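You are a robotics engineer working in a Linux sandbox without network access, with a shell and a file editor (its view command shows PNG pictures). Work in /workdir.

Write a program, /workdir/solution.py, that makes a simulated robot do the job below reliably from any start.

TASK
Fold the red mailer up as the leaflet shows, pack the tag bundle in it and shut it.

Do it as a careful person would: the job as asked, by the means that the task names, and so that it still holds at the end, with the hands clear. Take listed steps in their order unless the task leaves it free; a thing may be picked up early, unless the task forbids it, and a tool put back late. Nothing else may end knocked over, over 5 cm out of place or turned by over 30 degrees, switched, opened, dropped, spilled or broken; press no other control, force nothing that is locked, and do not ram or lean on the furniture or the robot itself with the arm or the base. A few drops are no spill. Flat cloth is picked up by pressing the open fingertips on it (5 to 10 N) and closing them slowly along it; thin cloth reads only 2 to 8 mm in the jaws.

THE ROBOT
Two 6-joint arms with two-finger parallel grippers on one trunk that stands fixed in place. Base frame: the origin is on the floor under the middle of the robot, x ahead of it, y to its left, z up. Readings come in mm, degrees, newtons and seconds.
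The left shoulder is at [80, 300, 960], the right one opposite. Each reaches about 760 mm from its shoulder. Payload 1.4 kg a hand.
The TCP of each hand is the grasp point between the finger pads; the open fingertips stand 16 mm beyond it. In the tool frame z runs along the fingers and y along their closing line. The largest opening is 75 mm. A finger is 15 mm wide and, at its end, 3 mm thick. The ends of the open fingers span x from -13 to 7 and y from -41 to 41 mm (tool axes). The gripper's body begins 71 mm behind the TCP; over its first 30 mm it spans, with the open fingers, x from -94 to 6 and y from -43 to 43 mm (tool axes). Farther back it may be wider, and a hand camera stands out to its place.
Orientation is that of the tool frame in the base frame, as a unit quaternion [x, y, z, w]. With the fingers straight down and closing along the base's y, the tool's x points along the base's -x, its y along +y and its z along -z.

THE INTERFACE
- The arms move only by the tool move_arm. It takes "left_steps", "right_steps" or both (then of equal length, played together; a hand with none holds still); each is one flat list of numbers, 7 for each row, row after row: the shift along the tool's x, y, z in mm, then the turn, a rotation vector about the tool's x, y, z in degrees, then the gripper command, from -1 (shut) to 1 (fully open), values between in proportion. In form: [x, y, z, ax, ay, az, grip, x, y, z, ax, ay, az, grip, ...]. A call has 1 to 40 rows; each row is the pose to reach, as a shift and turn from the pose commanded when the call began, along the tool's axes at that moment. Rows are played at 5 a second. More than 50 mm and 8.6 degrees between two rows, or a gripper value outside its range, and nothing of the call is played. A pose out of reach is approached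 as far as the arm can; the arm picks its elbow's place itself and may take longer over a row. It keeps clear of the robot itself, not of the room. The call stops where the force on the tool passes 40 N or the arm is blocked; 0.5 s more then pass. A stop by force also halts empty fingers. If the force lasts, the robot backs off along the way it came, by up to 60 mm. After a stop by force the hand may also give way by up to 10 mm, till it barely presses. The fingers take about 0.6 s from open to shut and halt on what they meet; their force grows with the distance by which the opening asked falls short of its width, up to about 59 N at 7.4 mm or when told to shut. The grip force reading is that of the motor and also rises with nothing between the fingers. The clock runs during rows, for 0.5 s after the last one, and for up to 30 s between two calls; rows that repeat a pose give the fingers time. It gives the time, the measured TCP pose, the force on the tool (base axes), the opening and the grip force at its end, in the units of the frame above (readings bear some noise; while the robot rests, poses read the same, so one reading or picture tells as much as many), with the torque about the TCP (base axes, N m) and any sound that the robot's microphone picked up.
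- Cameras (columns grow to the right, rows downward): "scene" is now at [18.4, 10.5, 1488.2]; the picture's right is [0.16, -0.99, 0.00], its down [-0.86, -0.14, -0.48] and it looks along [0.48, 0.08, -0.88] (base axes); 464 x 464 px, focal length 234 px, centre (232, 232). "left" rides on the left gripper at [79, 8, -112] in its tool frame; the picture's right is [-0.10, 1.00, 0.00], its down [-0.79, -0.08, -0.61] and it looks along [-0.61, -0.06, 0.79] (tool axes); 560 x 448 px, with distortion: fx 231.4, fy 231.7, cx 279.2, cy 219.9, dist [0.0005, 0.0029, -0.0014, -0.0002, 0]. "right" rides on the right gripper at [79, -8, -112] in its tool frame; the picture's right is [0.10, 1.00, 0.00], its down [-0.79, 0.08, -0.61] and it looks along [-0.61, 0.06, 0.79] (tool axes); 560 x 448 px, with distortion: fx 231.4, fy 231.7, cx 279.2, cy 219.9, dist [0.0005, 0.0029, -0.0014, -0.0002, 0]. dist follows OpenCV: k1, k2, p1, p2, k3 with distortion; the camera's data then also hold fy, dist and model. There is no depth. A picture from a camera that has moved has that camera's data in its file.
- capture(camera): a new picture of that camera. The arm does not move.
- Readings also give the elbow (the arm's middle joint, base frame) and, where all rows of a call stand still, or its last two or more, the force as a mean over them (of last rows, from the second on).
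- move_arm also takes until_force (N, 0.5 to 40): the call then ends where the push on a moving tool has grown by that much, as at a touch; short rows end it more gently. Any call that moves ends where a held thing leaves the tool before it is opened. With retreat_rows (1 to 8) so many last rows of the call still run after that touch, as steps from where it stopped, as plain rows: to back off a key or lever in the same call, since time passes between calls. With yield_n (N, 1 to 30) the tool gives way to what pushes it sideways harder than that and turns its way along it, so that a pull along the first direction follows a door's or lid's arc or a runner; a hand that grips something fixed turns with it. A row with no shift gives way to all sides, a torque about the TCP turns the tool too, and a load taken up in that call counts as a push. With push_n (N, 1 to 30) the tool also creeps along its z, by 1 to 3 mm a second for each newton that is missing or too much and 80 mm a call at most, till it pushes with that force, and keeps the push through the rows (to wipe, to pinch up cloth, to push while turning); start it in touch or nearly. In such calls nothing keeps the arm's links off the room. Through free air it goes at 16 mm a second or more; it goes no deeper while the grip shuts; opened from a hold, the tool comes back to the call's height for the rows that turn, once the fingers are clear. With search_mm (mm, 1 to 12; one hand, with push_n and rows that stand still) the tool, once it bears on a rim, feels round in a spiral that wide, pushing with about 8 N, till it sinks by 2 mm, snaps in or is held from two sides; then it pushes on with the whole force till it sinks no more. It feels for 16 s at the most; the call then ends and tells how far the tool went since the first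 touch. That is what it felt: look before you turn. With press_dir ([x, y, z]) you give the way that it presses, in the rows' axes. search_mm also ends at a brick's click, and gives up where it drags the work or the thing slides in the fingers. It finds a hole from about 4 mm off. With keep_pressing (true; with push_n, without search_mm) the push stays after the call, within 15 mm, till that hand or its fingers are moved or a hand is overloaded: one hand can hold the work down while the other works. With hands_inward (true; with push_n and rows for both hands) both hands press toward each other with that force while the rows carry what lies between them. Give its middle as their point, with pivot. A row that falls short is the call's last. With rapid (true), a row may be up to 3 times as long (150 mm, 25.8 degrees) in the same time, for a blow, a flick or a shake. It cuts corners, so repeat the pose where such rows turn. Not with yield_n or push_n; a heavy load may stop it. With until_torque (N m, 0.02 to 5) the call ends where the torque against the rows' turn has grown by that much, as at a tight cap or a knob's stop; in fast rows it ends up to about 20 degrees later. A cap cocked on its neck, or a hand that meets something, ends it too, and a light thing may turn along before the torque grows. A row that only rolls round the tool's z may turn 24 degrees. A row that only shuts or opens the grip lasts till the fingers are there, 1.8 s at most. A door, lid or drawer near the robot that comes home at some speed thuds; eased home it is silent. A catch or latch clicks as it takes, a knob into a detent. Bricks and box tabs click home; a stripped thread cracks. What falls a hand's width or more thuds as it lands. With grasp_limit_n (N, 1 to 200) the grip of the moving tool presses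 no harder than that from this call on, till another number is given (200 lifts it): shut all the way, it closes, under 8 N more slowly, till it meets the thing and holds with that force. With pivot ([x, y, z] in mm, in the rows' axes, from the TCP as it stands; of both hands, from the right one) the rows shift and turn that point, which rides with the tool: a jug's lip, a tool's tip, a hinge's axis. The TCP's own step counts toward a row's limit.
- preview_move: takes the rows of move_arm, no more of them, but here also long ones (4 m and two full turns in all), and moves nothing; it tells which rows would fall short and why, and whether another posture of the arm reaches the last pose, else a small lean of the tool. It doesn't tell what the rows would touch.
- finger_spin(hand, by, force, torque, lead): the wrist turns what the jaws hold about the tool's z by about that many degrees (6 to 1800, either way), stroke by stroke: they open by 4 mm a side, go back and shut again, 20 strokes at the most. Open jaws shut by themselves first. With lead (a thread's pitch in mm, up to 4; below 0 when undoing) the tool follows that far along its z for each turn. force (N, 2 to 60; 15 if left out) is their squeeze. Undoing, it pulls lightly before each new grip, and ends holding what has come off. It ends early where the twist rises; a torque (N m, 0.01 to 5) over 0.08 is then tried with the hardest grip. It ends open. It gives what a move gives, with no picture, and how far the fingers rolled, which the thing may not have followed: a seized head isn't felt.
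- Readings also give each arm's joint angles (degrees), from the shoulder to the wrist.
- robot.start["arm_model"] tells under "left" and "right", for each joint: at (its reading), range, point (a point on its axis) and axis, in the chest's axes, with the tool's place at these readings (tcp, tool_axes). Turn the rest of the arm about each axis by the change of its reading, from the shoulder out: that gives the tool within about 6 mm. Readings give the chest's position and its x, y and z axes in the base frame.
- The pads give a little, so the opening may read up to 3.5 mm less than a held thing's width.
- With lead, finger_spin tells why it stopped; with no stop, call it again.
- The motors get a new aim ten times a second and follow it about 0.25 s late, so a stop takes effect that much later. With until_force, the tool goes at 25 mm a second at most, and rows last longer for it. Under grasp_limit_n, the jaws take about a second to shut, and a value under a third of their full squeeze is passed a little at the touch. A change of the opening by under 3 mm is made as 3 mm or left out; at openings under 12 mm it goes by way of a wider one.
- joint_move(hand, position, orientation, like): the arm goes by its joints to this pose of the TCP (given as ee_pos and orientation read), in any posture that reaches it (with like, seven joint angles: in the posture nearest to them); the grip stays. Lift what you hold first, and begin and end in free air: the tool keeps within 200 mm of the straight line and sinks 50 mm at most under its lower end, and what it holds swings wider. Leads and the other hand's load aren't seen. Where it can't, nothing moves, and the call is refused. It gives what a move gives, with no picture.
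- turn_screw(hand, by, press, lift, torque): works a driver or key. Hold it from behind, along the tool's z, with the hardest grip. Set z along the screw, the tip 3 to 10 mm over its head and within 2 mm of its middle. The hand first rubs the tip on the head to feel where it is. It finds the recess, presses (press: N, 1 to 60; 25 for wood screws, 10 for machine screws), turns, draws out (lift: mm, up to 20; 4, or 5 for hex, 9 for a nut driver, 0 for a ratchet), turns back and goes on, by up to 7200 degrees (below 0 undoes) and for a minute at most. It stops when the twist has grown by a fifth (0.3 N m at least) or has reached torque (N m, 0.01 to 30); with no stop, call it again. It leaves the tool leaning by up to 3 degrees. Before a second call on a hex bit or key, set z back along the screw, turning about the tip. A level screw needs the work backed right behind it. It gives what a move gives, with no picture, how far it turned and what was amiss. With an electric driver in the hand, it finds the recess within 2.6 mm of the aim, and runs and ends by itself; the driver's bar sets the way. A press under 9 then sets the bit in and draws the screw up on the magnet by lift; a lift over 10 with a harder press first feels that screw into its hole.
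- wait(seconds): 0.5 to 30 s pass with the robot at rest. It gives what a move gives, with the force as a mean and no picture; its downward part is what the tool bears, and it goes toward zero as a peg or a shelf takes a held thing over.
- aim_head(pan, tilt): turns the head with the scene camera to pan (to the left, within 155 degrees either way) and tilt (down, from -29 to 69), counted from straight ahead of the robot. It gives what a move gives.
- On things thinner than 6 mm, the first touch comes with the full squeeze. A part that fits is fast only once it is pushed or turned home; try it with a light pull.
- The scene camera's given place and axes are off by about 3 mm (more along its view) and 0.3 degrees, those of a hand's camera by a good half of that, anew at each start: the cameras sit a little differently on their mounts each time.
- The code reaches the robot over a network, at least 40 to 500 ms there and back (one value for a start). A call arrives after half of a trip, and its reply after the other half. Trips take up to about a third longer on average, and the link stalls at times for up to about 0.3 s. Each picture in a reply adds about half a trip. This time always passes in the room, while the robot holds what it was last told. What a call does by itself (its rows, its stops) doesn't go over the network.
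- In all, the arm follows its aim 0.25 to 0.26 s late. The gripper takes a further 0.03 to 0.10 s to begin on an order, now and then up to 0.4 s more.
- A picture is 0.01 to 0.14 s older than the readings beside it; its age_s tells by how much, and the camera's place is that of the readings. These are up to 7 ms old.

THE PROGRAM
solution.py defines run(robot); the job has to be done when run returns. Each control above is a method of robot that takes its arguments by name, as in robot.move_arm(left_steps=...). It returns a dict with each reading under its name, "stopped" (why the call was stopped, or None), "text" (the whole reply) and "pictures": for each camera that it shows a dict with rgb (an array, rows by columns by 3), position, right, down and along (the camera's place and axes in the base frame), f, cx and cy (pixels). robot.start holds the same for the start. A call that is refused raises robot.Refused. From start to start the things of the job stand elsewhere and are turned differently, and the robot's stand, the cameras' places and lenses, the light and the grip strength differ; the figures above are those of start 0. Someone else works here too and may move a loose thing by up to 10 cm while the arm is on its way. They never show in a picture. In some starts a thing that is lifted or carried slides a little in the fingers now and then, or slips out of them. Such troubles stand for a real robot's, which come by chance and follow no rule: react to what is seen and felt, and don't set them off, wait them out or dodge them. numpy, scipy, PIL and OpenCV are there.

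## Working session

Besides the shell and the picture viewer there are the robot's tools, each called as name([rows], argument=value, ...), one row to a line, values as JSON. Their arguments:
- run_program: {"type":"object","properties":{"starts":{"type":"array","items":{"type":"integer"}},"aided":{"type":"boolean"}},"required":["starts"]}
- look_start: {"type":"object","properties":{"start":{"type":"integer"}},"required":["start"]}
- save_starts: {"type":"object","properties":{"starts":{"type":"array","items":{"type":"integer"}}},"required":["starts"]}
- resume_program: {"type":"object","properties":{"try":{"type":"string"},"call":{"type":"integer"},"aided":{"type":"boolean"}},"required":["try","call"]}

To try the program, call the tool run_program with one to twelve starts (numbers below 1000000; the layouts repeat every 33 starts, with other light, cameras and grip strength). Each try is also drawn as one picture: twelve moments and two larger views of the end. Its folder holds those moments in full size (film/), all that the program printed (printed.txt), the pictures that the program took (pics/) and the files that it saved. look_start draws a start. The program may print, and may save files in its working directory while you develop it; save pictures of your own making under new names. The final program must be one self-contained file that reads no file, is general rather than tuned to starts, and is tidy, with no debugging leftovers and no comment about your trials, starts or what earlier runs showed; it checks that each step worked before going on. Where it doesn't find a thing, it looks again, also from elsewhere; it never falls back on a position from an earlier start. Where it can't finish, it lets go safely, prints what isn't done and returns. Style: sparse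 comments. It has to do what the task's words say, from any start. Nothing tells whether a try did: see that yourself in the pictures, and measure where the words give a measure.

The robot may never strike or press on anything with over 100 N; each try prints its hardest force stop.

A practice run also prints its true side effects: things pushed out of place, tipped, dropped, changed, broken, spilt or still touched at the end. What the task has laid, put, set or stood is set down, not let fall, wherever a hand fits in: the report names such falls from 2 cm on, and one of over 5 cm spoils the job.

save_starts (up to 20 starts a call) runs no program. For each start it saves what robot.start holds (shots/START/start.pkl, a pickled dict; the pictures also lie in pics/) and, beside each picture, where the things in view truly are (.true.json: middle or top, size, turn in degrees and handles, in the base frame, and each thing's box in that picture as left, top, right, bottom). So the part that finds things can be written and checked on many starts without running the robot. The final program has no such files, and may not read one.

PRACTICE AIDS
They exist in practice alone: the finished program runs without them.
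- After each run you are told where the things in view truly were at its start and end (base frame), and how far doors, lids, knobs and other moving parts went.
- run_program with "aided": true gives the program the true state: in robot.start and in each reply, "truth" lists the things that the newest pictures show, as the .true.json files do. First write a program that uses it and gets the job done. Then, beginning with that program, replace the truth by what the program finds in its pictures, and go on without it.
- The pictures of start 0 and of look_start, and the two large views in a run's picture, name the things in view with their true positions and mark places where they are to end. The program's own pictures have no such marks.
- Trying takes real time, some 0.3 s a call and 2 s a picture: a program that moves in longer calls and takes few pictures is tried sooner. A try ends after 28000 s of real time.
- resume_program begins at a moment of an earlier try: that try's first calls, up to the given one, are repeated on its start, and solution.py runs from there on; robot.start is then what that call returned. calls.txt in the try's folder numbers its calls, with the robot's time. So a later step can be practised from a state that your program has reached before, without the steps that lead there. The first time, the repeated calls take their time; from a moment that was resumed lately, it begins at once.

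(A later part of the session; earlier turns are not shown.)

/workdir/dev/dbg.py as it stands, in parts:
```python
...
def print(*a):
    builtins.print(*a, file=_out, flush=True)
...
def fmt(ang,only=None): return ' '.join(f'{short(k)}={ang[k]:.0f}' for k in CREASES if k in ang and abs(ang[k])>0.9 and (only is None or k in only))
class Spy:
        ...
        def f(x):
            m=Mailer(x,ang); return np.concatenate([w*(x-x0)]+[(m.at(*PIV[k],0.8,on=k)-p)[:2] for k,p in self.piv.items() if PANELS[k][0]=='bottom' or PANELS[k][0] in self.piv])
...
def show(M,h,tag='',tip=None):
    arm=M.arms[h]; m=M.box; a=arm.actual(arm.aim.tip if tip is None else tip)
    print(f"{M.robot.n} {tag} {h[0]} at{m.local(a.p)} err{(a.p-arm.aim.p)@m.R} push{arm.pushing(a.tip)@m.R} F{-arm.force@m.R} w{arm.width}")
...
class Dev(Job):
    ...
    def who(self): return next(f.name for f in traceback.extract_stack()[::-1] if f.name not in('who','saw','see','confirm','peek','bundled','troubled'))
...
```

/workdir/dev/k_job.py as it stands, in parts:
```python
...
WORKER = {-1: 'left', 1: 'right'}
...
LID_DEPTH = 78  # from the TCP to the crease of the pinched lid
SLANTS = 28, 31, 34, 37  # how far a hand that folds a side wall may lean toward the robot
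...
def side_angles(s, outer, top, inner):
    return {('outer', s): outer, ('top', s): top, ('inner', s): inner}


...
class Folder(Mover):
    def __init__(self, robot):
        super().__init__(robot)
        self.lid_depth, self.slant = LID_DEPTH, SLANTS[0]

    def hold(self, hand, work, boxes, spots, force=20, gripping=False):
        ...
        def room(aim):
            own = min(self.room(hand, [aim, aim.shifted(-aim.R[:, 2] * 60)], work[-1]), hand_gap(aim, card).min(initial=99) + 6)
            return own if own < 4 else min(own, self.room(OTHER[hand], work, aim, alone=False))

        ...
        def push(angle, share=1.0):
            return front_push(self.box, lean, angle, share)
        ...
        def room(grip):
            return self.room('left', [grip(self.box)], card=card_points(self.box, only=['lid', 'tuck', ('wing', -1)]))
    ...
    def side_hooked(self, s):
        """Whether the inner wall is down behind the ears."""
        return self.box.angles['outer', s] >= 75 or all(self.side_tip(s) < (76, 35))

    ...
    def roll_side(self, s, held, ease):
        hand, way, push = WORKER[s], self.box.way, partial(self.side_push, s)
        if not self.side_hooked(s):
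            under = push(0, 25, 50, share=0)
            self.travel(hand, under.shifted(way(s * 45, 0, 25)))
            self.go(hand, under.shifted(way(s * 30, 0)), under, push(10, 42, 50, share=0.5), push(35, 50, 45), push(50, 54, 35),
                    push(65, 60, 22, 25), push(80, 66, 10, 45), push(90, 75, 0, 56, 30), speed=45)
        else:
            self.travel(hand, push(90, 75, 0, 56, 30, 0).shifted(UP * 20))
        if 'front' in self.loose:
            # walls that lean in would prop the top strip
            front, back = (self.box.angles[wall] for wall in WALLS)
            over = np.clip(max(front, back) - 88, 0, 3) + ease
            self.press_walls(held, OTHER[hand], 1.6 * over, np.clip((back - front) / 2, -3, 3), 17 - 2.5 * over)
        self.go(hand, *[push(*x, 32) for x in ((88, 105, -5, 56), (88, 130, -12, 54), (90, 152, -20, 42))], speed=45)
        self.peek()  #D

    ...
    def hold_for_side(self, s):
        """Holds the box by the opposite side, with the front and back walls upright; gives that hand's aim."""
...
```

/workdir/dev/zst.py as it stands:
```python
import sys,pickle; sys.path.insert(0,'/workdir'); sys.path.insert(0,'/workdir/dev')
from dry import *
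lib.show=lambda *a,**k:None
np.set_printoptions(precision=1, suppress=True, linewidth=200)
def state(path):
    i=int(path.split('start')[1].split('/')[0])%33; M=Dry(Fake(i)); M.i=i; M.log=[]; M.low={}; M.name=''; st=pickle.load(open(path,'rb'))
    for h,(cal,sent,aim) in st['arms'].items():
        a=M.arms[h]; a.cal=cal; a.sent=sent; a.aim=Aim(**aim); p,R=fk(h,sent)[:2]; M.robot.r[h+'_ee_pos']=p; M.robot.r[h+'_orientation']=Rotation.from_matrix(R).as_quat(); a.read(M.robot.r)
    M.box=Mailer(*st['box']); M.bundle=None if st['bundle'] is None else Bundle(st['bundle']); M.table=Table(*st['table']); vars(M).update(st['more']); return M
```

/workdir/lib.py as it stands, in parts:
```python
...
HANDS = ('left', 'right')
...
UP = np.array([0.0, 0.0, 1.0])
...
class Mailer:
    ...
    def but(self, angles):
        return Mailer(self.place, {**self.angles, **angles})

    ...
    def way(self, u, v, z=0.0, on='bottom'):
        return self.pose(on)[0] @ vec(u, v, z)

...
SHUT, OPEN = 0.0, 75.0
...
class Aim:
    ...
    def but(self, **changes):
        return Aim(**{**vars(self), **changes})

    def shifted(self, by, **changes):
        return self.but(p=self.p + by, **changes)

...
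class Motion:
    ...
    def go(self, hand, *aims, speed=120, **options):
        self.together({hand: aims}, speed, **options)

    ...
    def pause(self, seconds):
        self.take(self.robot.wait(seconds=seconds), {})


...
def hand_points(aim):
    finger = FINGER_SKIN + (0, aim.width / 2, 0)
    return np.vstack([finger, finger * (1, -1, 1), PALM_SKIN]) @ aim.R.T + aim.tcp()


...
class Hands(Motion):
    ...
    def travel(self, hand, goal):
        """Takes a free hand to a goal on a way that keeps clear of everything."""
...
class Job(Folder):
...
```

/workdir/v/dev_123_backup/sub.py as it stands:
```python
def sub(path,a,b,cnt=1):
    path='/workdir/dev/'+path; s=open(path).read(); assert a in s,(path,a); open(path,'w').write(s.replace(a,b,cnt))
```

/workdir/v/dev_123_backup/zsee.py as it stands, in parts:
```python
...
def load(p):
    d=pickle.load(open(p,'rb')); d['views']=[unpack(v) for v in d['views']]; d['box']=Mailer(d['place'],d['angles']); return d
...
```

```bash
cd /workdir && cp v/final_140.py solution.py; for n in 2838 2840 2839 2862; do echo "#### $n"; sed -n '/== 5/,$p' runs/142_start$n/out.txt | grep -v "alongs\|slant\|centre_box" | cut -c1-175 | head -48; done
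```

```text
#### 2838
== 5 right side wall call 238 t=445 cpu=37
 241 raise_walls sl [410.  74. -90.] e[ 0.8 -1.  -0.1] 0.86/387 front=56 back=49 lid=-14 Lfe=93 Lbe=92 Ro=-0 Rt=3? Ri=-2? Rfe=87 Rbe=88
 245 raise_walls sl [409.  74. -90.] e[-0.5 -0.2 -0.2] 0.88/371 front=71 back=70 lid=-18 Lfe=93 Lbe=92 Ro=1 Rt=1? Ri=-2? Rfe=86 Rbe=88
 248 raise_walls sl [410.  76. -90.] e[ 0.7  0.7 -0. ] 0.83/365 front=90 back=92 lid=-17 Lfe=93 Lbe=92 Ro=0 Rt=3? Ri=-2? Rfe=94/88 Rbe=91
 251 raise_walls sl [409.  75. -90.] e[-0.1 -0.2 -0. ] 0.88/484 front=69 back=67 lid=-17 Lfe=93 Lbe=91 Ro=-0 Rt=5? Ri=-4? Rfe=87 Rbe=89
 254 raise_walls sl [410.  75. -90.] e[ 0.5 -0.1 -0.1] 0.89/404 front=68 back=67 lid=-17 Lfe=93 Lbe=94 Ro=-0? Rt=6? Ri=-6? Rfe=87 Rbe=89
 258 raise_walls sl [409.  75. -90.] e[-0.3 -0.1 -0.1] 0.90/362 front=74 back=71 lid=-19 Lfe=93 Lbe=94 Ro=0? Rt=5? Ri=-5? Rfe=86 Rbe=88
 261 raise_walls sl [410.  75. -90.] e[ 0.5  0.2 -0.1] 0.83/342 front=90 back=89 lid=-17 Lfe=93/98 Lbe=94 Ro=-1 Rt=8? Ri=-7? Rfe=97/88 Rbe=89
 268 lift_side slr [409.  74. -90.] e[ 0.2 -0.7 -0. ] 0.86/482 front=91 back=88 lid=-17 Lfe=93/98 Lbe=96 Ro=-1 Rt=21 Ri=2 Rfe=94/88 Rbe=90
   INJECT 1 0
 297 side slr [409.  77. -89.] e[ 0.6 -0.2 -0.1] 0.80/354 front=87 back=62 lid=-16? Lfe=93/119 Lbe=94 Ro=51 Rt=25 Ri=4 Rfe=102/88 Rbe=89
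 301 side sl [409.  78. -89.] e[-0.   0.3  0.1] 0.87/455 front=68 back=61 lid=-17 Lfe=93 Lbe=91 Ro=49 Rt=21? Ri=7? Rfe=89 Rbe=90
 304 raise_walls sl [409.  77. -89.] e[ 0.5 -0.2 -0.1] 0.86/392 front=68 back=61 lid=-16 Lfe=93 Lbe=91 Ro=49 Rt=18? Ri=10? Rfe=88 Rbe=90
 308 raise_walls sl [408.  77. -89.] e[-0.7 -0.2 -0. ] 0.88/336 front=73 back=68 lid=-17 Lfe=93 Lbe=91 Ro=50 Rt=14? Ri=12? Rfe=89 Rbe=90
 311 raise_walls sl [409.  77. -89.] e[ 0.2 -0.1 -0. ] 0.79/320 front=88 back=90 lid=-16 Lfe=93/97 Lbe=91 Ro=49 Rt=14? Ri=14? Rfe=94/88 Rbe=103/89
       peek [412.  75. -89.] front=88 back=89 lid=-17 Lfe=98 Lbe=94 Rt=1 Ri=-2 Rfe=88 Rbe=89
 319 unroll_side slr [409.  76. -89.] e[ 0.6 -1.  -0.2] 0.82/473 front=88 back=90 lid=-17 Lfe=93/98 Lbe=91 Ro=11 Rt=14 Ri=-1 Rfe=95/88 Rbe=96?
   ! 327 ['heard: click']
 333 attempt s [409.  77. -89.] e[-0.2 -0.8  0.2] 0.86/304 lid=-17? Lfe=93 Lbe=90
== 6 left side wall call 333 t=597 cpu=43
 336 steady sr [409.  78. -89.] e[-0.   0.3  0. ] 0.88/377 lid=-17 Lo=1? Lt=-1? Li=1? Lfe=106/94 Lbe=93
 339 steady sr [409.  78. -89.] e[-0.  -0.2 -0. ] 0.84/328 lid=-16 Lo=-0? Lt=6? Li=-4? Lfe=104/94 Lbe=90
 346 lift_side slr [409.  78. -88.] e[0.4 0.2 0.4] 0.88/514 lid=-16? Lo=-1 Lt=24/18 Li=2/6 Lfe=105/94 Lbe=91
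   INJECT -1 2
 362 side slr [409.  76. -88.] e[1.6 0.6 0.3] 0.81/390 lid=-15 Lo=24 Lt=67/86 Li=9/-13 Lfe=92 Lbe=96/91
       peek [411.  73. -88.] lid=-17 Lt=14 Li=-15 Lfe=94 Lbe=91
 370 unroll_side slr [408.  76. -88.] e[0.6 0.8 0.1] 0.82/440 lid=-17 Lo=11 Lt=42/38 Li=-19 Lfe=97 Lbe=95/91
 384 side slr [408.  77. -88.] e[1.2 0.9 0.3] 0.85/403 lid=-16 Lo=22 Lt=71 Li=6 Lfe=91 Lbe=95/89
       peek [411.  74. -88.] lid=-17 Lt=1 Li=-1 Lfe=89 Lbe=89
 392 unroll_side slr [408.  77. -88.] e[0.8 0.8 0.2] 0.83/445 lid=-17 Lo=10 Lt=23 Li=2 Lfe=97/89 Lbe=92
 406 side slr [408.  77. -88.] e[1.4 0.6 0.3] 0.87/409 lid=-16 Lo=21 Lt=66 Li=6 Lfe=90 Lbe=92
Trouble: a side wall's tab doesn't go into its slot
    406 side:1915 < attempt:2140 [ 34.4 264.1 181.7 157.8  71.1 130.5  20.9  23.5 154.7]
 411 attempt s [403.  74. -89.] e[ 0.4 -1.  -0.4] 0.86/312 lid=-15? Lo=16/21 Lt=42/69 Li=118/3 Lfe=90 Lbe=99?
 414 steady sr [403.  75. -88.] e[ 0.9 -0.3 -0.1] 0.80/365 lid=-16 Lo=19 Lt=23? Li=146/3 Lfe=95/89 Lbe=98/90
 417 steady sr [402.  74. -89.] e[-0.4 -1.2 -0.1] 0.84/348 lid=-15 Lo=18 Lt=10? Li=157/3 Lfe=95/89 Lbe=102/90
       peek [406.  72. -88.] lid=-17 Lfe=89 Lbe=90
 425 unroll_side slr [403.  75. -88.] e[0.8 0.5 0.2] 0.82/452 lid=-17 Lo=10 Lt=23 Li=1 Lfe=95/89 Lbe=96/90
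 439 side slr [403.  76. -88.] e[0.9 0.6 0.3] 0.86/422 lid=-16 Lo=22 Lt=59/68 Li=12/3 Lfe=90 Lbe=93
       peek [406.  73. -89.] lid=-17 Lt=3 Li=-4 Lfe=88 Lbe=91
 447 unroll_side slr [403.  76. -88.] e[0.6 0.7 0.2] 0.82/455 lid=-17 Lo=9 Lt=32/28 Li=-7 Lfe=90 Lbe=96/91
 461 side slr [403.  76. -88.] e[1.1 0.7 0.4] 0.85/416 lid=-16 Lo=21 Lt=66 Li=5 Lfe=90 Lbe=93
       peek [405.  73. -89.] lid=-17 Lfe=88 Lbe=91
 469 unroll_side slr [402.  76. -89.] e[0.9 0.9 0.3] 0.82/453 lid=-17 Lo=9 Lt=33/25 Li=-9/-1 Lfe=90 Lbe=96/91
 483 side slr [403.  76. -88.] e[1.6 0.5 0.4] 0.85/418 lid=-16 Lo=21 Lt=61/69 Li=11/3 Lfe=90 Lbe=90
Trouble: a side wall's tab doesn't go into its slot
    483 side:1915 < attempt:2140 [ 34.  266.9 183.5 172.2  69.9 131.5  21.   22.6 155.8]
 488 attempt s [399.  74. -89.] e[ 0.6 -0.7 -0.5] 0.85/306 lid=-15? Lo=15/21 Lt=42/69 Li=119/3 Lfe=90 Lbe=99/90
#### 2840
== 5 right side wall call 199 t=430 cpu=26
 202 raise_walls sl [410. 100. -90.] e[ 0.4 -1.1 -0.2] 0.96/464 front=55 back=49 lid=-15 Lfe=97/93 Lbe=89 Ro=-0? Rt=1? Ri=-0? Rfe=93 Rbe=89
 206 raise_walls sl [409. 101. -90.] e[-0.5  0.6  0.3] 0.96/418 front=71 back=71 lid=-17 Lfe=97 Lbe=89 Ro=1 Rt=-0? Ri=-1? Rfe=92 Rbe=89
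 209 raise_walls sl [409. 103. -90.] e[0.3 2.  0.3] 0.91/398 front=89 back=90 lid=-17 Lfe=97/93 Lbe=89 Ro=0 Rt=0? Ri=0? Rfe=97 Rbe=90
 212 raise_walls sl [409. 100. -90.] e[-0.3 -0.4  0.1] 0.95/544 front=69 back=66 lid=-17 Lfe=97/91 Lbe=88 Ro=1 Rt=0? Ri=-1? Rfe=94 Rbe=90
 215 raise_walls sl [409. 100. -90.] e[-0.2 -0.4 -0.1] 0.99/460 front=69 back=67 lid=-18 Lfe=97/91 Lbe=87 Ro=-0? Rt=3? Ri=-2? Rfe=93 Rbe=90
 219 raise_walls sl [409. 101. -90.] e[-0. -0.  0.] 0.98/409 front=75 back=70 lid=-18 Lfe=97/92 Lbe=87 Ro=-0? Rt=3? Ri=-2? Rfe=92 Rbe=89
 222 raise_walls sl [409. 100. -90.] e[ 0.5 -0.4  0. ] 0.95/409 front=90 back=88 lid=-17 Lfe=97/92 Lbe=87 Ro=-1 Rt=5? Ri=-3? Rfe=97 Rbe=89
 229 lift_side slr [410. 100. -90.] e[ 1.6 -0.7 -0.2] 0.93/544 front=90 back=88 lid=-17 Lfe=97/93 Lbe=87 Ro=-0 Rt=9 Ri=1 Rfe=97 Rbe=89
 236 lift_side slr [410. 100. -90.] e[ 1.3 -0.9 -0.1] 0.92/517 front=90 back=88 lid=-18 Lfe=97 Lbe=87 Ro=-0 Rt=21 Ri=3 Rfe=95 Rbe=89
   INJECT 1 0
   ! 241 ['stopped in row 4 (right hand): the held thing left the tool; the commanded pose is now the measured one']
Trouble: the arm stopped: stopped in row 4 (right hand): the held thing left the tool; the commanded pose is now the measured one
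    241 take:673 < play:658 < together:695 < go:685 < lock_side:1859 < side:1908 < attempt:2140 [ 33.4 221.5 136.6 126.   77.7 104.4  31.2  17.8 252.8]
 248 attempt s [407. 114. -91.] e[-0.3 -2.  -0.1] 0.96/380 front=69? back=66? lid=-14? Lfe=97 Lbe=88 Ro=42? Rt=73? Ri=103? Rfe=90? Rbe=90?
 251 raise_walls sl [407. 115. -92.] e[-0.7 -0.3 -0.1] 0.89/432 front=66 back=67 lid=-17 Lfe=97 Lbe=89 Ro=39? Rt=70/88 Ri=104/3 Rfe=74 Rbe=79
 255 raise_walls sl [407. 116. -91.] e[-1.   0.   0.1] 0.86/370 front=72 back=71 lid=-18 Lfe=97 Lbe=89 Ro=40 Rt=69? Ri=108? Rfe=72 Rbe=79
 258 raise_walls sl [407. 116. -91.] e[0.1 0.1 0.1] 0.82/359 front=91 back=86 lid=-17 Lfe=97 Lbe=89 Ro=35 Rt=64? Ri=107? Rfe=77/87 Rbe=81
       peek [404. 115. -91.] front=91 back=87 lid=-18 Lfe=93 Lbe=88 Rfe=87 Rbe=81
 266 unroll_side slr [409. 115. -92.] e[ 2.1 -1.  -0.1] 0.90/487 front=91 back=87 lid=-18 Lfe=97 Lbe=89 Ro=12 Rt=17 Ri=3 Rfe=91/87 Rbe=84
   ! 274 ['heard: click']
 280 attempt s [408. 116. -91.] e[0.5 0.  0.1] 0.99/347 lid=-17? Lfe=97/92 Lbe=90
== 6 left side wall call 280 t=585 cpu=31
 283 steady sr [409. 114. -91.] e[ 1.2 -1.9 -0.1] 0.94/414 lid=-17 Lo=1? Lt=3? Li=-4? Lfe=108/92 Lbe=92 Rt=90/83
 286 steady sr [408. 115. -91.] e[ 0.6 -0.2 -0.1] 0.93/368 lid=-17 Lo=0? Lt=9? Li=-8? Lfe=110/92 Lbe=94/88
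 293 lift_side slr [407. 116. -91.] e[-0.4  0.2  0.2] 0.95/565 lid=-17? Lo=-0 Lt=24 Li=3 Lfe=110/92 Lbe=95/88
   INJECT -1 2
 309 side slr [405. 112. -91.] e[ 0.4 -0.3  0.3] 0.87/414 lid=-16 Lo=26 Lt=80/87 Li=-7/-15 Lfe=87/93 Lbe=88
       peek [402. 112. -91.] lid=-17 Lt=22 Li=-24 Lfe=93 Lbe=88
 317 unroll_side slr [405. 113. -91.] e[0.1 0.4 0.2] 0.88/476 lid=-17 Lo=13 Lt=37/46 Li=-13/-21 Lfe=102/93 Lbe=94/88
 331 side slr [405. 114. -91.] e[ 0.4 -0.3  0. ] 0.84/402 lid=-17 Lo=22 Lt=68/84 Li=13/-4 Lfe=93 Lbe=90
       peek [402. 113. -91.] lid=-17 Lt=7 Li=-8 Lfe=89 Lbe=88
 339 unroll_side slr [405. 114. -91.] e[-0.1 -0.   0.2] 0.90/486 lid=-18 Lo=11 Lt=33 Li=-10 Lfe=102/89 Lbe=93/88
 353 side slr [405. 114. -91.] e[0.4 0.  0.3] 0.90/426 lid=-16 Lo=22 Lt=60/70 Li=13/3 Lfe=88 Lbe=87
Trouble: a side wall's tab doesn't go into its slot
    353 side:1915 < attempt:2140 [ 33.2 255.1 183.1 143.3  80.5 153.5  21.8  23.6 254.9]
 358 attempt s [398. 114. -87.] e[1.3 0.1 0.3] 0.94/352 lid=-18? Lo=24 Lt=24/70 Li=51/3 Lfe=88 Lbe=91
 361 steady sr [398. 113. -88.] e[ 1.4 -1.  -0. ] 0.92/379 lid=-19 Lo=23 Lt=37? Li=38/3 Lfe=90 Lbe=90
 364 steady sr [396. 113. -88.] e[ 0.7 -0.5  0. ] 0.90/332 lid=-18 Lo=22 Lt=46? Li=30/3 Lfe=89 Lbe=91
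       peek [393. 113. -87.] lid=-19 Lt=3 Li=-3 Lfe=89 Lbe=88
 372 unroll_side slr [396. 114. -87.] e[0.1 0.2 0.2] 0.89/464 lid=-19 Lo=10 Lt=24 Li=1/-3 Lfe=91 Lbe=97/88
 386 side slr [395. 113. -87.] e[ 0.6 -0.3  0.2] 0.88/417 lid=-18 Lo=21 Lt=57/68 Li=15/4 Lfe=87 Lbe=89
       peek [392. 113. -87.] lid=-19 Lt=2 Li=-2 Lfe=88 Lbe=88
 394 unroll_side slr [395. 114. -87.] e[-0.1  0.1  0.1] 0.89/476 lid=-19 Lo=9 Lt=24 Li=2 Lfe=88 Lbe=96/88
 408 side slr [395. 113. -87.] e[ 0.3 -0.4  0.3] 0.88/422 lid=-18 Lo=21 Lt=58/68 Li=14/4 Lfe=89 Lbe=89
       peek [392. 113. -87.] lid=-19 Lt=2 Li=-2 Lfe=89 Lbe=88
 416 unroll_side slr [395. 113. -87.] e[-0.1 -0.   0.1] 0.89/477 lid=-19 Lo=9 Lt=21/26 Li=4/-1 Lfe=90 Lbe=97/88
 430 side slr [395. 113. -88.] e[0.3 0.1 0.2] 0.87/414 lid=-18 Lo=20 Lt=64 Li=8/4 Lfe=87 Lbe=89
#### 2839
== 5 right side wall call 230 t=428 cpu=27
 233 raise_walls sl [430.  75. -90.] e[ 1.  -0.6 -0.2] 0.93/417 front=56 back=49 lid=-15 Lfe=93 Lbe=90 Ro=-1? Rt=1? Ri=0? Rfe=93 Rbe=90
 237 raise_walls sl [428.  75. -90.] e[-0.3 -0.2 -0.3] 0.95/409 front=68 back=67 lid=-17 Lfe=93 Lbe=90 Ro=2 Rt=-1? Ri=-1? Rfe=91 Rbe=88
 240 raise_walls sl [428.  75. -90.] e[-0.1 -0.6 -0.3] 0.93/422 front=87 back=91 lid=-16 Lfe=93 Lbe=90 Ro=1 Rt=-1? Ri=-1? Rfe=88/93 Rbe=92
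 243 raise_walls sl [429.  74. -89.] e[ 0.1 -0.6  0. ] 0.95/529 front=70 back=66 lid=-17 Lfe=93 Lbe=92 Ro=1 Rt=-2? Ri=1? Rfe=92 Rbe=90
 246 raise_walls sl [429.  74. -90.] e[ 0.5 -1.  -0.2] 0.97/433 front=70 back=67 lid=-18 Lfe=93 Lbe=93 Ro=1? Rt=-1? Ri=0? Rfe=93 Rbe=89
 250 raise_walls sl [428.  75. -90.] e[-1.1 -0.4 -0.3] 0.96/385 front=75 back=69 lid=-18 Lfe=93 Lbe=93 Ro=2? Rt=-4? Ri=2? Rfe=92 Rbe=88
 253 raise_walls sl [429.  75. -90.] e[ 0.1 -0.6 -0.3] 0.94/384 front=88 back=90 lid=-16 Lfe=93 Lbe=93 Ro=1 Rt=-3? Ri=3? Rfe=90 Rbe=89
 260 lift_side slr [430.  74. -90.] e[ 1.4 -1.3 -0.3] 0.95/557 front=88 back=90 lid=-17 Lfe=93 Lbe=95 Ro=-1 Rt=8/3 Ri=-3 Rfe=93 Rbe=93
 267 lift_side slr [430.  74. -90.] e[ 1.3 -1.5 -0.3] 0.95/543 front=88 back=90 lid=-17 Lfe=93 Lbe=95 Ro=-1 Rt=24 Ri=1 Rfe=90 Rbe=94/89
   INJECT 1 0
 296 side slr [431. 112. -91.] e[ 4.8 -8.1 -2.1] 0.61/187 front=58 back=85/40 lid=-1/-16 Lfe=93/126 Lbe=95/124 Ro=24 Rt=25/56 Ri=47/4 Rfe=83 Rbe=90/70
Trouble: the mailer has been moved
    296 confirm:955 < side:1911 < attempt:2140 [ 42.5 216.5 136.7 127.9 102.6 134.3  31.2  19.2 334.2]
 301 attempt s [440. 125. -89.] e[ 26.5 -13.9   0. ] 0.61/263 front=64/54 back=102? lid=-13? Lt=0/90 Lfe=93/86 Lbe=95/91 Ro=88? Rt=55? Ri=85? Rfe=27? Rbe=90? tilt37
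Trouble: the mailer has been moved
 307 attempt s [453. 107. -73.] e[29.6 12.9  0. ] 0.77/264 front=68? back=114? lid=-119? Lfe=93/86 Lbe=90 Ro=14? Rt=7? Ri=55? Rfe=5? Rbe=90? tilt37
Trouble: the mailer doesn't show as expected
 313 attempt s [468. 101. -58.] e[23.2 25.4 -0.2] 0.74/270 front=68? back=112? lid=-117? Lfe=93/86 Lbe=90 Ro=10? Rt=21? Ri=5? Rfe=5? Rbe=91? tilt37
Trouble: the mailer doesn't show as expected
 319 attempt s [433.  61. -56.] e[-5.1 -3.6 -2.1] 0.66/279 front=74? back=41? lid=-45? Lfe=93? Lbe=90 Ro=44? Rt=24? Ri=13? Rfe=13? Rbe=77?
left: ['right side wall', 'left side wall', 'packing the tag bundle', 'right wing', 'left wing', 'shutting the lid']
== end call 319 t=576 cpu=35
#### 2862
== 5 right side wall call 207 t=388 cpu=25
 210 raise_walls sl [410.  74. -90.] e[ 0.1 -0.5  0. ] 0.88/409 front=55 back=49 lid=-15 Lfe=96 Lbe=87 Ro=0 Rt=-4? Ri=5? Rfe=91 Rbe=90
 214 raise_walls sl [410.  75. -90.] e[-0.9  0.1  0.1] 0.89/380 front=70 back=69 lid=-19 Lfe=96 Lbe=87 Ro=1 Rt=-6? Ri=5? Rfe=89 Rbe=89
 217 raise_walls sl [410.  75. -90.] e[0.5 0.8 0. ] 0.88/403 front=89 back=88 lid=-17 Lfe=96 Lbe=86 Ro=1 Rt=-2? Ri=2? Rfe=93 Rbe=92
 220 raise_walls sl [409.  74. -90.] e[-0.6 -0.7  0.1] 0.90/508 front=68 back=65 lid=-19 Lfe=96 Lbe=88 Ro=-0 Rt=-1? Ri=3? Rfe=90 Rbe=90
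 223 raise_walls sl [410.  74. -90.] e[-0.1 -1.1  0. ] 0.91/427 front=68 back=66 lid=-17 Lfe=96 Lbe=89 Ro=-1? Rt=0? Ri=2? Rfe=91 Rbe=90
 227 raise_walls sl [410.  75. -90.] e[-0.4  0.1  0.3] 0.89/364 front=72 back=70 lid=-19 Lfe=96 Lbe=89 Ro=1 Rt=-0? Ri=0? Rfe=89 Rbe=89
 230 raise_walls sl [410.  75. -90.] e[ 0.5  0.7 -0.1] 0.85/363 front=91 back=87 lid=-15 Lfe=96 Lbe=89 Ro=-0 Rt=1? Ri=1? Rfe=93 Rbe=91
 237 lift_side slr [411.  74. -90.] e[ 1.5 -0.9 -0.1] 0.88/513 front=89 back=87 lid=-17 Lfe=96 Lbe=89 Ro=-1 Rt=20 Ri=6 Rfe=95/90 Rbe=92
   INJECT 1 1
 266 side slr [424.  54. -83.] e[6.9 1.6 4. ] 0.65/313 front=91 back=82? lid=-16? Lfe=96/44 Lbe=72/64 Ro=62 Rt=4/80 Ri=64/11 Rfe=90 Rbe=90 tilt5
Trouble: the mailer has been moved
    266 confirm:955 < side:1911 < attempt:2140 [ 36.6 210.8 136.  126.5  82.2 115.5  31.2  17.7 164.3]
 271 attempt s [420.  45. -88.] e[ 0.   0.8 -0.2] 0.87/358 front=65? back=66? lid=-21? Lfe=96/63 Lbe=70? Ro=52? Rt=44? Ri=26? Rfe=90? Rbe=90?
 283 raise_walls sl [411.  74. -90.] e[-0.6 -0.5 -0.1] 0.89/408 front=64 back=64 lid=-17 Lfe=96/64 Lbe=69 Ro=52? Rt=43? Ri=29/9 Rfe=91 Rbe=91
 287 raise_walls sl [412.  75. -89.] e[-0.4  0.6  0.2] 0.89/368 front=69 back=70 lid=-20 Lfe=96/63 Lbe=69 Ro=53? Rt=42? Ri=29/9 Rfe=89 Rbe=90
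 290 raise_walls sl [415.  83. -88.] e[2.6 7.3 1.7] 0.81/344 front=88 back=90 lid=-18 Lfe=96/63 Lbe=69/64 Ro=46? Rt=47? Ri=29/9 Rfe=89 Rbe=90 tilt5
       peek [418.  71. -86.] front=89 back=92 Lfe=51 Lbe=55 Ro=41 Rt=63 Ri=36 Rfe=85 Rbe=88
 298 unroll_side slr [419.  70. -86.] e[1.4 0.5 0.1] 0.77/423 front=87 back=96 lid=-23/-17 Lfe=96/51 Lbe=69/55 Ro=40 Rt=49/63 Ri=51/36 Rfe=89 Rbe=94?
Trouble: the mailer has been moved
    298 confirm:955 < unroll_side:1815 < side:1904 < attempt:2140 [ 19.9 128.4  91.9  83.2 111.6 222.3  88.   13.9 149. ]
 303 attempt s [422.  64. -84.] e[-1.6  1.8 -0.5] 0.93/377 front=65? back=65? lid=-19? Lfe=96/63 Lbe=70 Ro=45? Rt=28? Ri=64? Rfe=89? Rbe=100?
 306 raise_walls sl [423.  62. -84.] e[-0.7 -0.4 -0.2] 0.89/427 front=68 back=65 lid=-16 Lfe=96/63 Lbe=73/68 Ro=44? Rt=43? Ri=76/36 Rfe=86 Rbe=90
 310 raise_walls sl [424.  63. -84.] e[0.4 0.9 0.5] 0.91/362 front=74 back=73 lid=-18 Lfe=96/64 Lbe=73/67 Ro=43? Rt=46? Ri=52/36 Rfe=86 Rbe=87
 313 raise_walls sl [425.  68. -83.] e[2.1 5.2 1.4] 0.77/299 front=90 back=90 lid=-15 Lfe=96/64 Lbe=73/67 Ro=40 Rt=45? Ri=78/36 Rfe=87 Rbe=91 tilt3
       peek [424.  63. -84.] front=88 back=90 lid=-17 Lfe=61 Lbe=65 Ro=-5 Rt=-5 Ri=9 Rfe=85 Rbe=70
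 321 unroll_side slr [425.  63. -84.] e[1.6 1.5 0.3] 0.75/407 front=89 back=90 lid=-15 Lfe=96/61 Lbe=73/64 Ro=6 Rt=8 Ri=25 Rfe=91/85 Rbe=71 tilt2
 350 side slr [436.  57. -78.] e[7.4 5.8 4.3] 0.61/271 front=94/85 back=87? lid=-10? Lfe=96/39 Lbe=76/64 Ro=7 Rt=22/47 Ri=65/48 Rfe=90/86 Rbe=78/85 tilt7
Trouble: the mailer has been moved
    350 confirm:955 < side:1911 < attempt:2140 [ 43.3 259.7 179.  165.4 130.2 168.   20.   20.5 114.3]
 355 attempt s [438.  49. -81.] e[-0.1  0.7 -0.1] 0.93/375 front=64? back=64? lid=-14? Lfe=96/58 Lbe=69? Ro=12? Rt=61? Ri=107? Rfe=90? Rbe=88?
 367 raise_walls sl [411.  72. -90.] e[-0.4 -1.1 -0. ] 0.78/348 front=63 back=63 lid=-17 Lfe=96/58 Lbe=70 Ro=9? Rt=42? Ri=128? Rfe=86 Rbe=85
 371 raise_walls sl [412.  74. -88.] e[0.1 1.7 0.8] 0.80/348 front=70 back=70 lid=-18 Lfe=96/57 Lbe=70 Ro=9 Rt=32? Ri=137? Rfe=83 Rbe=85 tilt2
 374 raise_walls sl [424.  71. -80.] e[5.8 1.  5. ] 0.51/252 front=76/68 back=62/85 lid=10/-17 Lo=5/13 Lfe=96/58 Lbe=70/59 Ro=20? Rt=19? Ri=147? Rfe=83 Rbe=96/85 tilt13
Trouble: row 1 steps farther than a row can; nothing moved
    374 play:660 < raise_walls:1536 < hold_for_side:1885 < side:1896 < attempt:2140 [ 21.5 620.2 415.3 484.3 145.5 196.   55.   28.8 145.5]
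 377 attempt s [425.  63. -83.] e[-2.1  1.2 -0.2] 0.94/365 front=67? back=60? lid=-14? Lfe=96/58 Lbe=71 Ro=16? Rt=43? Ri=121? Rfe=83? Rbe=87?
left: ['right side wall', 'left side wall', 'packing the tag bundle', 'right wing', 'left wing', 'shutting the lid']
== end call 377 t=668 cpu=35
```

```bash
cd /workdir && for n in 2841 2844 2845 2858; do echo "#### $n"; sed -n '/== 5/,$p' runs/142_start$n/out.txt | grep -v "alongs\|slant\|centre_box\|raise_walls s\|steady\|lift_side\|attempt:" | sed -e 's/ e\[[^]]*\]//' -e 's/ lid=[^ ]*//' -e 's/ Lfe=[^ ]* Lbe=[^ ]*//' | cut -c1-140 | head -19; done
```

```text
#### 2841
== 5 right side wall call 208 t=424 cpu=25
   INJECT 1 2
   ! 241 ['stopped in row 4 (left hand): the force on the tool passed its limit at 40 N (the readings are from after the stop); the commande
Trouble: the arm stopped: stopped in row 4 (left hand): the force on the tool passed its limit at 40 N (the readings are from after the stop
 248 attempt s [ 395.  100. -101.] 0.93/366 front=59 back=60? Ro=21? Rt=65? Ri=104? Rfe=90? Rbe=90?
       peek [415.  74. -91.] front=91 back=89 Rt=-1 Ri=1 Rfe=80 Rbe=83
 275 unroll_side slr [414.  73. -91.] 0.90/498 front=90 back=89 Ro=10 Rt=16 Ri=9 Rfe=89/80 Rbe=89?
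 304 side slr [416.  73. -91.] 0.88/450 front=81 back=78 Ro=21 Rt=85/76 Ri=5/14 Rfe=90 Rbe=90
 308 side sl [415.  73. -91.] 0.89/494 front=69 back=68 Ro=23 Rt=82? Ri=6? Rfe=89 Rbe=90
       peek [416.  74. -91.] front=91 back=90 Rt=-2 Ri=1 Rfe=89 Rbe=89
 326 unroll_side slr [415.  74. -91.] 0.89/499 front=91 back=90 Ro=10 Rt=18 Ri=8 Rfe=90 Rbe=94?
 355 side slr [419.  73. -92.] 0.89/440 front=84 back=77 Ro=20 Rt=84/75 Ri=6/14 Rfe=95/89 Rbe=94
 359 side sl [417.  74. -92.] 0.87/481 front=69 back=68 Ro=28/21 Rt=35? Ri=49? Rfe=88 Rbe=93
       peek [419.  73. -92.] front=90 back=91 Rt=-2 Ri=2 Rfe=89 Rbe=93
 377 unroll_side slr [418.  73. -92.] 0.89/502 front=89 back=91 Ro=9 Rt=17 Ri=9 Rfe=96/89 Rbe=104?
 406 side slr [418.  73. -91.] 0.87/442 front=81 back=82 Ro=19 Rt=88/78 Ri=5/14 Rfe=90 Rbe=90
Trouble: a side wall's tab doesn't go into its slot
 411 attempt s [417.  74. -92.] 0.93/433 front=66? back=68? Ro=20? Rt=73? Ri=91? Rfe=90? Rbe=92?
       peek [418.  73. -92.] front=92 back=88 Rt=-3 Ri=2 Rfe=90 Rbe=90
#### 2844
== 5 right side wall call 211 t=411 cpu=25
   INJECT 1 2
 272 side slr [414.  76. -92.] 0.45/177 front=79/60 back=80/60 Ro=65/21 Rt=50/57 Ri=50/19 Rfe=90/78 Rbe=90/76
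 276 side sl [409.  90. -93.] 0.84/434 front=60 back=60 Ro=20 Rt=45? Ri=32? Rfe=77 Rbe=76
       peek [412.  91. -92.] front=91 back=86 Ro=-2 Rt=-3 Ri=5 Rfe=79 Rbe=76
 294 unroll_side slr [411.  91. -93.] 0.84/445 front=91 back=86 Ro=9 Rt=15 Ri=13 Rfe=89/79 Rbe=77
 323 side slr [413.  90. -94.] 0.89/442 front=81 back=76 Ro=21 Rt=86/72 Ri=6/19 Rfe=92 Rbe=88
 327 side sl [410.  89. -93.] 0.89/519 front=69 back=66 Ro=22 Rt=69? Ri=20? Rfe=89 Rbe=88
       peek [414.  91. -93.] front=91 back=88 Ro=-5 Rt=-1 Ri=5 Rfe=89 Rbe=88
 345 unroll_side slr [412.  92. -93.] 0.86/466 front=91 back=88 Ro=7 Rt=12/17 Ri=19/12 Rfe=98/89 Rbe=92/88
 374 side slr [409.  90. -92.] 0.91/446 front=80 back=83 Ro=20 Rt=78/73 Ri=14/19 Rfe=90 Rbe=92
Trouble: a side wall's tab doesn't go into its slot
 379 attempt s [409.  88. -93.] 0.92/388 front=71? back=66? Ro=22? Rt=74? Ri=100? Rfe=90? Rbe=92?
       peek [411.  89. -93.] front=90 back=88 Rt=-5 Ri=5 Rfe=90 Rbe=88
 410 unroll_side slr [409.  88. -94.] 0.87/481 front=90 back=88 Ro=8 Rt=18/13 Ri=9 Rfe=96/90 Rbe=91
 439 side slr [406.  89. -93.] 0.91/439 front=77 back=82 Ro=21 Rt=76 Ri=15 Rfe=91 Rbe=91
 443 side sl [404.  88. -93.] 0.89/524 front=69 back=66 Ro=22 Rt=74? Ri=14? Rfe=90 Rbe=89
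       peek [408.  89. -93.] front=89 back=90 Rt=-7 Ri=6 Rfe=90 Rbe=88
 461 unroll_side slr [407.  88. -93.] 0.89/488 front=89 back=90 Ro=9 Rt=14 Ri=11 Rfe=101? Rbe=102/88
#### 2845
== 5 right side wall call 218 t=393 cpu=22
   INJECT 1 2
 289 side slr [417.  98. -91.] 0.66/299 front=91/60 back=64 Ro=23 Rt=60 Ri=14 Rfe=93 Rbe=82
Trouble: the mailer has been moved
 294 attempt s [408. 101. -94.] 0.97/372 front=53? back=62? Ro=17? Rt=71? Ri=94? Rfe=93? Rbe=82?
       peek [414.  75. -90.] front=90 back=88 Ro=-2 Rt=-2 Ri=3 Rfe=92 Rbe=81
 347 unroll_side slr [414.  75. -91.] 0.91/482 front=90 back=88 Ro=11 Rt=15 Ri=11 Rfe=108? Rbe=83
 376 side slr [414.  75. -90.] 0.93/454 front=82 back=79 Ro=90 Rt=57/74 Ri=6/105 Rfe=90 Rbe=94/90
 380 attempt s [413.  76. -90.] 0.98/352
== 6 left side wall call 380 t=636 cpu=31
   INJECT -1 1
   ! 396 ['stopped in row 7 (left hand): the force on the tool passed its limit at 42 N (the readings are from after the stop); the commande
Trouble: the arm stopped: stopped in row 7 (left hand): the force on the tool passed its limit at 42 N (the readings are from after the stop
 403 attempt s [411.  74. -88.] 0.79/307 Lo=44 Lt=61/44 Li=114/9
       peek [413.  72. -88.] Lt=-1
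 417 unroll_side slr [411.  75. -88.] 0.78/472 front=78/68 Lo=12 Lt=17 Li=3 Ro=85/48 Rt=90/40 Ri=90/81 Rfe=90/105 Rbe=90/103
 431 side slr [412.  73. -88.] 0.68/390 front=77/67 back=80/66 Lo=48 Lt=51/32 Li=56/73 Ro=86/48 Rt=90/41 Ri=90/81 Rfe=90/113 Rbe=90/112
       peek [413.  71. -88.] Lt=-2 Li=2
 439 unroll_side slr [411.  74. -88.] 0.74/443 front=79/67 Lo=13 Lt=22/12 Li=11/21 Ro=86/48 Rt=90/42 Ri=90/81 Rfe=90/117 Rbe=90/116
#### 2858
== 5 right side wall call 219 t=387 cpu=26
   INJECT 1 2
 280 side slr [472.  84. -90.] 0.42/180 front=78/56 back=62 Ro=53/16 Rt=66/53 Ri=61/36 Rfe=90/82 Rbe=107/86
 284 side sl [472.  93. -92.] 0.92/488 front=56 back=59 Ro=17 Rt=34? Ri=55? Rfe=81 Rbe=85
       peek [474.  94. -92.] front=87 back=90 Ro=1 Rt=-12 Ri=11 Rfe=81 Rbe=86
 318 unroll_side slr [472.  93. -92.] 0.86/488 front=88 back=90 Ro=11 Rt=7 Ri=18 Rfe=80 Rbe=91?
 347 side slr [474.  91. -91.] 0.83/374 front=82 back=78 Ro=51 Rt=25/20 Ri=68/73 Rfe=100/89 Rbe=88
 351 side sl [473.  92. -91.] 0.90/493 front=70 back=66 Ro=53 Rt=17? Ri=75 Rfe=91 Rbe=87
       peek [475.  93. -91.] front=88 back=89 Ro=1 Rt=-16 Ri=14 Rfe=89 Rbe=87
 369 unroll_side slr [474.  91. -91.] 0.87/489 front=88 back=89 Ro=14 Rt=12/0 Ri=21/33 Rfe=83/89 Rbe=93/87
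 398 side slr [474.  92. -92.] 0.89/395 front=92 back=66 Ro=-1 Rt=22/13 Ri=60/68 Rfe=87/80 Rbe=83
Trouble: a side wall's tab doesn't go into its slot
 403 attempt s [474.  92. -91.] 0.98/379 front=69? back=59? Ro=8? Rt=47? Ri=119? Rfe=87? Rbe=85?
       peek [477.  93. -91.] front=88 back=90 Ro=2 Rt=-19 Ri=18 Rfe=80 Rbe=83
 421 unroll_side slr [476.  92. -92.] 0.85/489 front=89 back=90 Ro=11 Rt=5/-4 Ri=27/37 Rfe=77 Rbe=88/83
 450 side slr [473.  93. -92.] 0.85/378 front=83 back=86 Ro=11 Rt=33/9 Ri=54/78 Rfe=82 Rbe=81
 454 side sl [473.  94. -91.] 0.92/510 front=70 back=66 Ro=11 Rt=16? Ri=69? Rfe=80 Rbe=80
       peek [475.  95. -92.] front=89 back=89 Ro=2 Rt=-23 Ri=21 Rfe=80 Rbe=80
 472 unroll_side slr [474.  93. -92.] 0.86/481 front=90 back=89 Ro=11 Rt=6/-7 Ri=28/41 Rfe=79 Rbe=82
```

```bash
cd /workdir && sed -n 370,385p runs/142_start2838/calls.txt | cut -c1-110; ls runs/142_start2838/pics | awk -F_ '$1>=368 && $1<=410' | tr '\n' ' '; ls runs/142_start2838/pics | wc -l; cat dev/mom.py | head -30
```

```text
370 659.3 s capture
371 662.1 s move_arm
372 668.1 s move_arm
373 670.0 s move_arm
374 671.0 s move_arm
375 673.4 s move_arm
376 675.8 s move_arm
377 678.9 s move_arm
378 680.9 s move_arm
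379 682.6 s move_arm
380 683.8 s move_arm
381 684.0 s capture
382 684.2 s capture
383 684.4 s capture
384 684.6 s capture
385 687.2 s move_arm
370_scene.json 370_scene.png 371_left.json 371_left.png 372_right.json 372_right.png 385_right.json 385_right.png 386_scene.json 386_scene.png 387_left.json 387_left.png 388_right.json 388_right.png 391_scene.json 391_scene.png 394_scene.json 394_scene.png 395_left.json 395_left.png 396_right.json 396_right.png 407_right.json 407_right.png 408_scene.json 408_scene.png 409_left.json 409_left.png 410_right.json 410_right.png 516
def moment(name,angle):
    L={'front':157,'back':157,'lid':145,'tuck':137,'outer':93,'top':87,'inner':87,'front ear':43,'back ear':43,'wing':83}[name if isinstance(name,str) else name[0]]
    return 0.028*L*min(angle,0.41*angle+8)
```

```bash
cd /workdir && cat > /tmp/ed.py <<'EOF'
import sys; sys.path.insert(0,'/workdir/dev')
from sub import sub
sub('k_job.py', '''        if not self.side_hooked(s):
            under = push(0, 25, 50, share=0)
            self.travel(hand, under.shifted(way(s * 45, 0, 25)))
            self.go(hand, under.shifted(way(s * 30, 0)), under, push(10, 42, 50, share=0.5), push(35, 50, 45), push(50, 54, 35),
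                    push(65, 60, 22, 25), push(80, 66, 10, 45), push(90, 75, 0, 56, 30), speed=45)
        else:
            self.travel(hand, push(90, 75, 0, 56, 30, 0).shifted(UP * 20))
''', '''        rising = [push(0, 25, 50, share=0), push(10, 42, 50, share=0.5), push(35, 50, 45), push(50, 54, 35),
                  push(65, 60, 22, 25), push(80, 66, 10, 45), push(90, 75, 0, 56, 30)]
        turning = [push(*x, 32) for x in ((88, 105, -5, 56), (88, 130, -12, 54), (90, 152, -20, 42))]
        if self.side_hooked(s):
            self.travel(hand, push(90, 75, 0, 56, 30, 0).shifted(UP * 20))
        else:
            if s in self.rolled:
                # creases that have been folded give way sooner: push close to them, with the other finger behind the outer wall
                rising = [push(4, 25, 50, SHUT, 10, 0), *(push(outer, 25 + outer / 4, 50, SHUT, 6, 0.6) for outer in (18, 40, 62, 82)),
                          *[push(85, 48, 50, 20, 6, 0.6)] * 3, push(90, 70, 50, 19, 10, 0.6)]
                turning = [push(90, *x, 0.6) for x in ((90, 30, 24, 16), (110, 10, 28, 22), (130, -8, 31, 28), (152, -20, 32, 32))]
            self.travel(hand, rising[0].shifted(way(s * 45, 0, 25)))
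            self.go(hand, rising[0].shifted(way(s * 30, 0)), *rising, speed=45)
            self.peek()  #D
        self.rolled.add(s)
''')
sub('k_job.py', '''        self.go(hand, *[push(*x, 32) for x in ((88, 105, -5, 56), (88, 130, -12, 54), (90, 152, -20, 42))], speed=45)
''', '''        self.go(hand, *turning, speed=45)
''')
sub('k_job.py', '''        self.lid_depth, self.slant = LID_DEPTH, SLANTS[0]
''', '''        self.lid_depth, self.slant, self.rolled = LID_DEPTH, SLANTS[0], set()
''')
EOF
python3 /tmp/ed.py && cat > dev/x12.py <<'EOF'
USE_TRUTH=False; ONCE=False; PEEK=False; STOP=6; SAVE=False
def peek(self,*a):
    if self.who() in ('roll_side',) and self.real:
        S=self.robot; S.capture(camera='scene'); print('       peek',S.n,S.place,fmt(S.seen,self.loose))
        for h in HANDS:
            if np.linalg.norm(self.arms[h].aim.push)<8: show(self,h,'      ')
Dev.peek=peek; Dev.real=False
_roll=Job.roll_side
def roll_side(self,s,held,ease):
    hit=self.__dict__.setdefault('hit',set()); self.real=s in hit
    if s in hit: return _roll(self,s,held,ease)
    hit.add(s); print('   INJECT',s); box=self.box
    _roll(self,s,held,ease); a=self.arms[WORKER[s]].aim.but(push=0*UP)
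    self.go(WORKER[s],a.shifted(box.way(s*20,0,70)),speed=80); self.pause(1)
Dev.roll_side=roll_side
_tr=Dev.troubled
def troubled(self):
    _tr(self); self.nt=getattr(self,'nt',0)+1
    if self.nt>2 or 'slot' in str(__import__('sys').exc_info()[1]): raise RuntimeError('stop')
Dev.troubled=troubled
EOF
./mk.sh dev/x12.py runs/142_start2841/state5.pk && cat > dev/zun.py <<'EOF'
import sys; sys.path.insert(0,'/workdir/dev')
from zst import *
lib.print=lambda *a:None
for path in sys.argv[1:]:
    s=1 if 'state5' in path else -1
    M=state(path); h=lib.WORKER[s]
    try:
        M.loose|=set(lib.side_angles(s,0,0,0)); held=M.hold_for_side(s); M.box=M.box.but(lib.side_angles(s,10,17,8)); M.rolled={s}
        seen=[]; go=M.go; M.go=lambda hand,*aims,**k:(seen.extend(aims if hand==h else []),go(hand,*aims,**k))
        M.roll_side(s,held,0); r=[round(M.room(h,[a])) for a in seen]; r.append(round(min(lib.hand_points(a)[:,2].min() for a in seen)-lib.TABLE,1))
    except Exception as e: r=f'FAIL {e!r} '+'<'.join(f.name for f in traceback.extract_tb(e.__traceback__)[::-1][:4])+str(M.gaps)
    builtins.print(path,M.box.place,r,flush=True)
EOF
timeout 60 python3 dev/zun.py runs/138_start2730/state[56].pk runs/138_start2792/state[56].pk runs/142_start2840/state[56].pk 2>&1 | cut -c1-250; python3 -c "
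import pickle; print(pickle.load(open('runs/142_start2841/state5.pk','rb'))['n'])"
```

```text
runs/138_start2730/state5.pk [412.7  74.4 -90.1] [20, 20, 32, 40, 42, 44, 43, 43, 43, 45, 56, 73, 48, 15, np.float64(5.0)]
runs/138_start2730/state6.pk [413.2  75.1 -89.5] [20, 20, 32, 35, 34, 33, 33, 33, 33, 32, 36, 44, 54, 29, np.float64(5.0)]
runs/138_start2792/state5.pk [480.5  73.8 -90. ] [20, 20, 32, 51, 52, 54, 53, 53, 53, 54, 65, 59, 34, 18, np.float64(5.0)]
runs/138_start2792/state6.pk [474.6  73.8 -88.8] [20, 20, 32, 42, 44, 47, 46, 46, 46, 48, 55, 63, 57, 32, np.float64(5.0)]
runs/142_start2840/state5.pk [410.  100.7 -90.1] [20, 20, 32, 38, 40, 42, 42, 42, 42, 43, 55, 70, 42, 24, np.float64(5.0)]
runs/142_start2840/state6.pk [408.  115.8 -90.9] [20, 20, 32, 36, 38, 38, 38, 38, 38, 37, 38, 42, 47, 28, np.float64(5.0)]
208
```

resume_program(try="142_start2841", call=208, aided=true)

```text
start 2841: the program ran to its end; ended at 765 s after 175 calls; force stops 0; side effects: none; picture: runs/143_start2841/film.png
truly, at the start (base frame, mm): red mailer middle [401.0, 114.0, 741.0], turned -94.0 degrees; tag bundle middle [529.0, -128.0, 751.0], turned 156.0 degrees; red mailer inside top [405.0, 114.0, 742.0], turned -94.0 degrees; red mailer left front ear middle [341.0, 217.0, 741.0], turned to -0.0 degrees (shut 90.0, open 0.0); red mailer left outer wall middle [409.0, 218.0, 741.0], turned to -0.0 degrees (shut 90.0, open 0.0); red mailer front wall middle [332.0, 119.0, 741.0], turned to 0.0 degrees (shut 90.0, open 0.0); red mailer left wall top middle [411.0, 244.0, 741.0], turned to -0.0 degrees (shut 90.0, open 0.0); red mailer left inner wall middle [413.0, 269.0, 741.0], turned to 0.0 degrees (shut 90.0, open 0.0); red mailer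 left back ear middle [476.0, 207.0, 741.0], turned to 0.0 degrees (shut 90.0, open 0.0); red mailer back wall middle [470.0, 109.0, 741.0], turned to -0.0 degrees (shut 90.0, open 0.0); red mailer right front ear middle [326.0, 22.0, 741.0], turned to -0.0 degrees (shut 90.0, open 0.0); red mailer right outer wall middle [393.0, 10.0, 741.0], turned to -0.0 degrees (shut 90.0, open 0.0); red mailer left lid wing middle [547.0, 193.0, 741.0], turned to 0.0 degrees (shut 90.0, open 0.0); red mailer right wall top middle [391.0, -16.0, 741.0], turned to -0.0 degrees (shut 90.0, open 0.0); red mailer lid middle [539.0, 104.0, 741.0], turned to -0.0 degrees (shut 90.0, open 0.0); red mailer right back ear middle [461.0, 12.0, 741.0], turned to 0.0 degrees (shut 90.0, open 0.0)
truly, at the end (base frame, mm): red mailer middle [413.0, 75.0, 741.0], turned -91.0 degrees; tag bundle middle [576.0, -151.0, 751.0], turned -90.0 degrees; red mailer inside top [417.0, 75.0, 742.0], turned -91.0 degrees; red mailer left lid wing middle [469.0, 163.0, 834.0], turned to 0.0 degrees (shut 90.0, open 0.0); red mailer left wall top middle [414.0, 154.0, 788.0], turned to 86.2 degrees (shut 90.0, open 0.0); red mailer left front ear middle [387.0, 154.0, 763.0], turned to 89.4 degrees (shut 90.0, open 0.0); red mailer left outer wall middle [414.0, 156.0, 765.0], turned to 89.4 degrees (shut 90.0, open 0.0); red mailer left inner wall middle [414.0, 151.0, 766.0], turned to 92.9 degrees (shut 90.0, open 0.0)
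truly, parts that move: red mailer left front ear turns from 90 (shut) to 0 (open) degrees: -0 at the start, -1 to 128.4 on the way, 89.4 at the end; red mailer left outer wall turns from 90 (shut) to 0 (open) degrees: -0 at the start, -0.9 to 90.6 on the way, 89.4 at the end; red mailer front wall turns from 90 (shut) to 0 (open) degrees: 0 at the start, 0 to 91.1 on the way, 89.4 at the end; red mailer left wall top turns from 90 (shut) to 0 (open) degrees: -0 at the start, -0 to 134.9 on the way, 86.2 at the end; red mailer left inner wall turns from 90 (shut) to 0 (open) degrees: 0 at the start, -15.6 to 110.7 on the way, 92.9 at the end; red mailer left back ear turns from 90 (shut) to 0 (open) degrees: 0 at the start, -4.9 to 118.8 on the way, 89.4 at the end; red mailer back wall turns from 90 (shut) to 0 (open) degrees: -0 at the start, -0 to 140.9 on the way, 90.5 at the end; red mailer right front ear turns from 90 (shut) to 0 (open) degrees: -0 at the start, -1 to 93.2 on the way, 89.7 at the end
```

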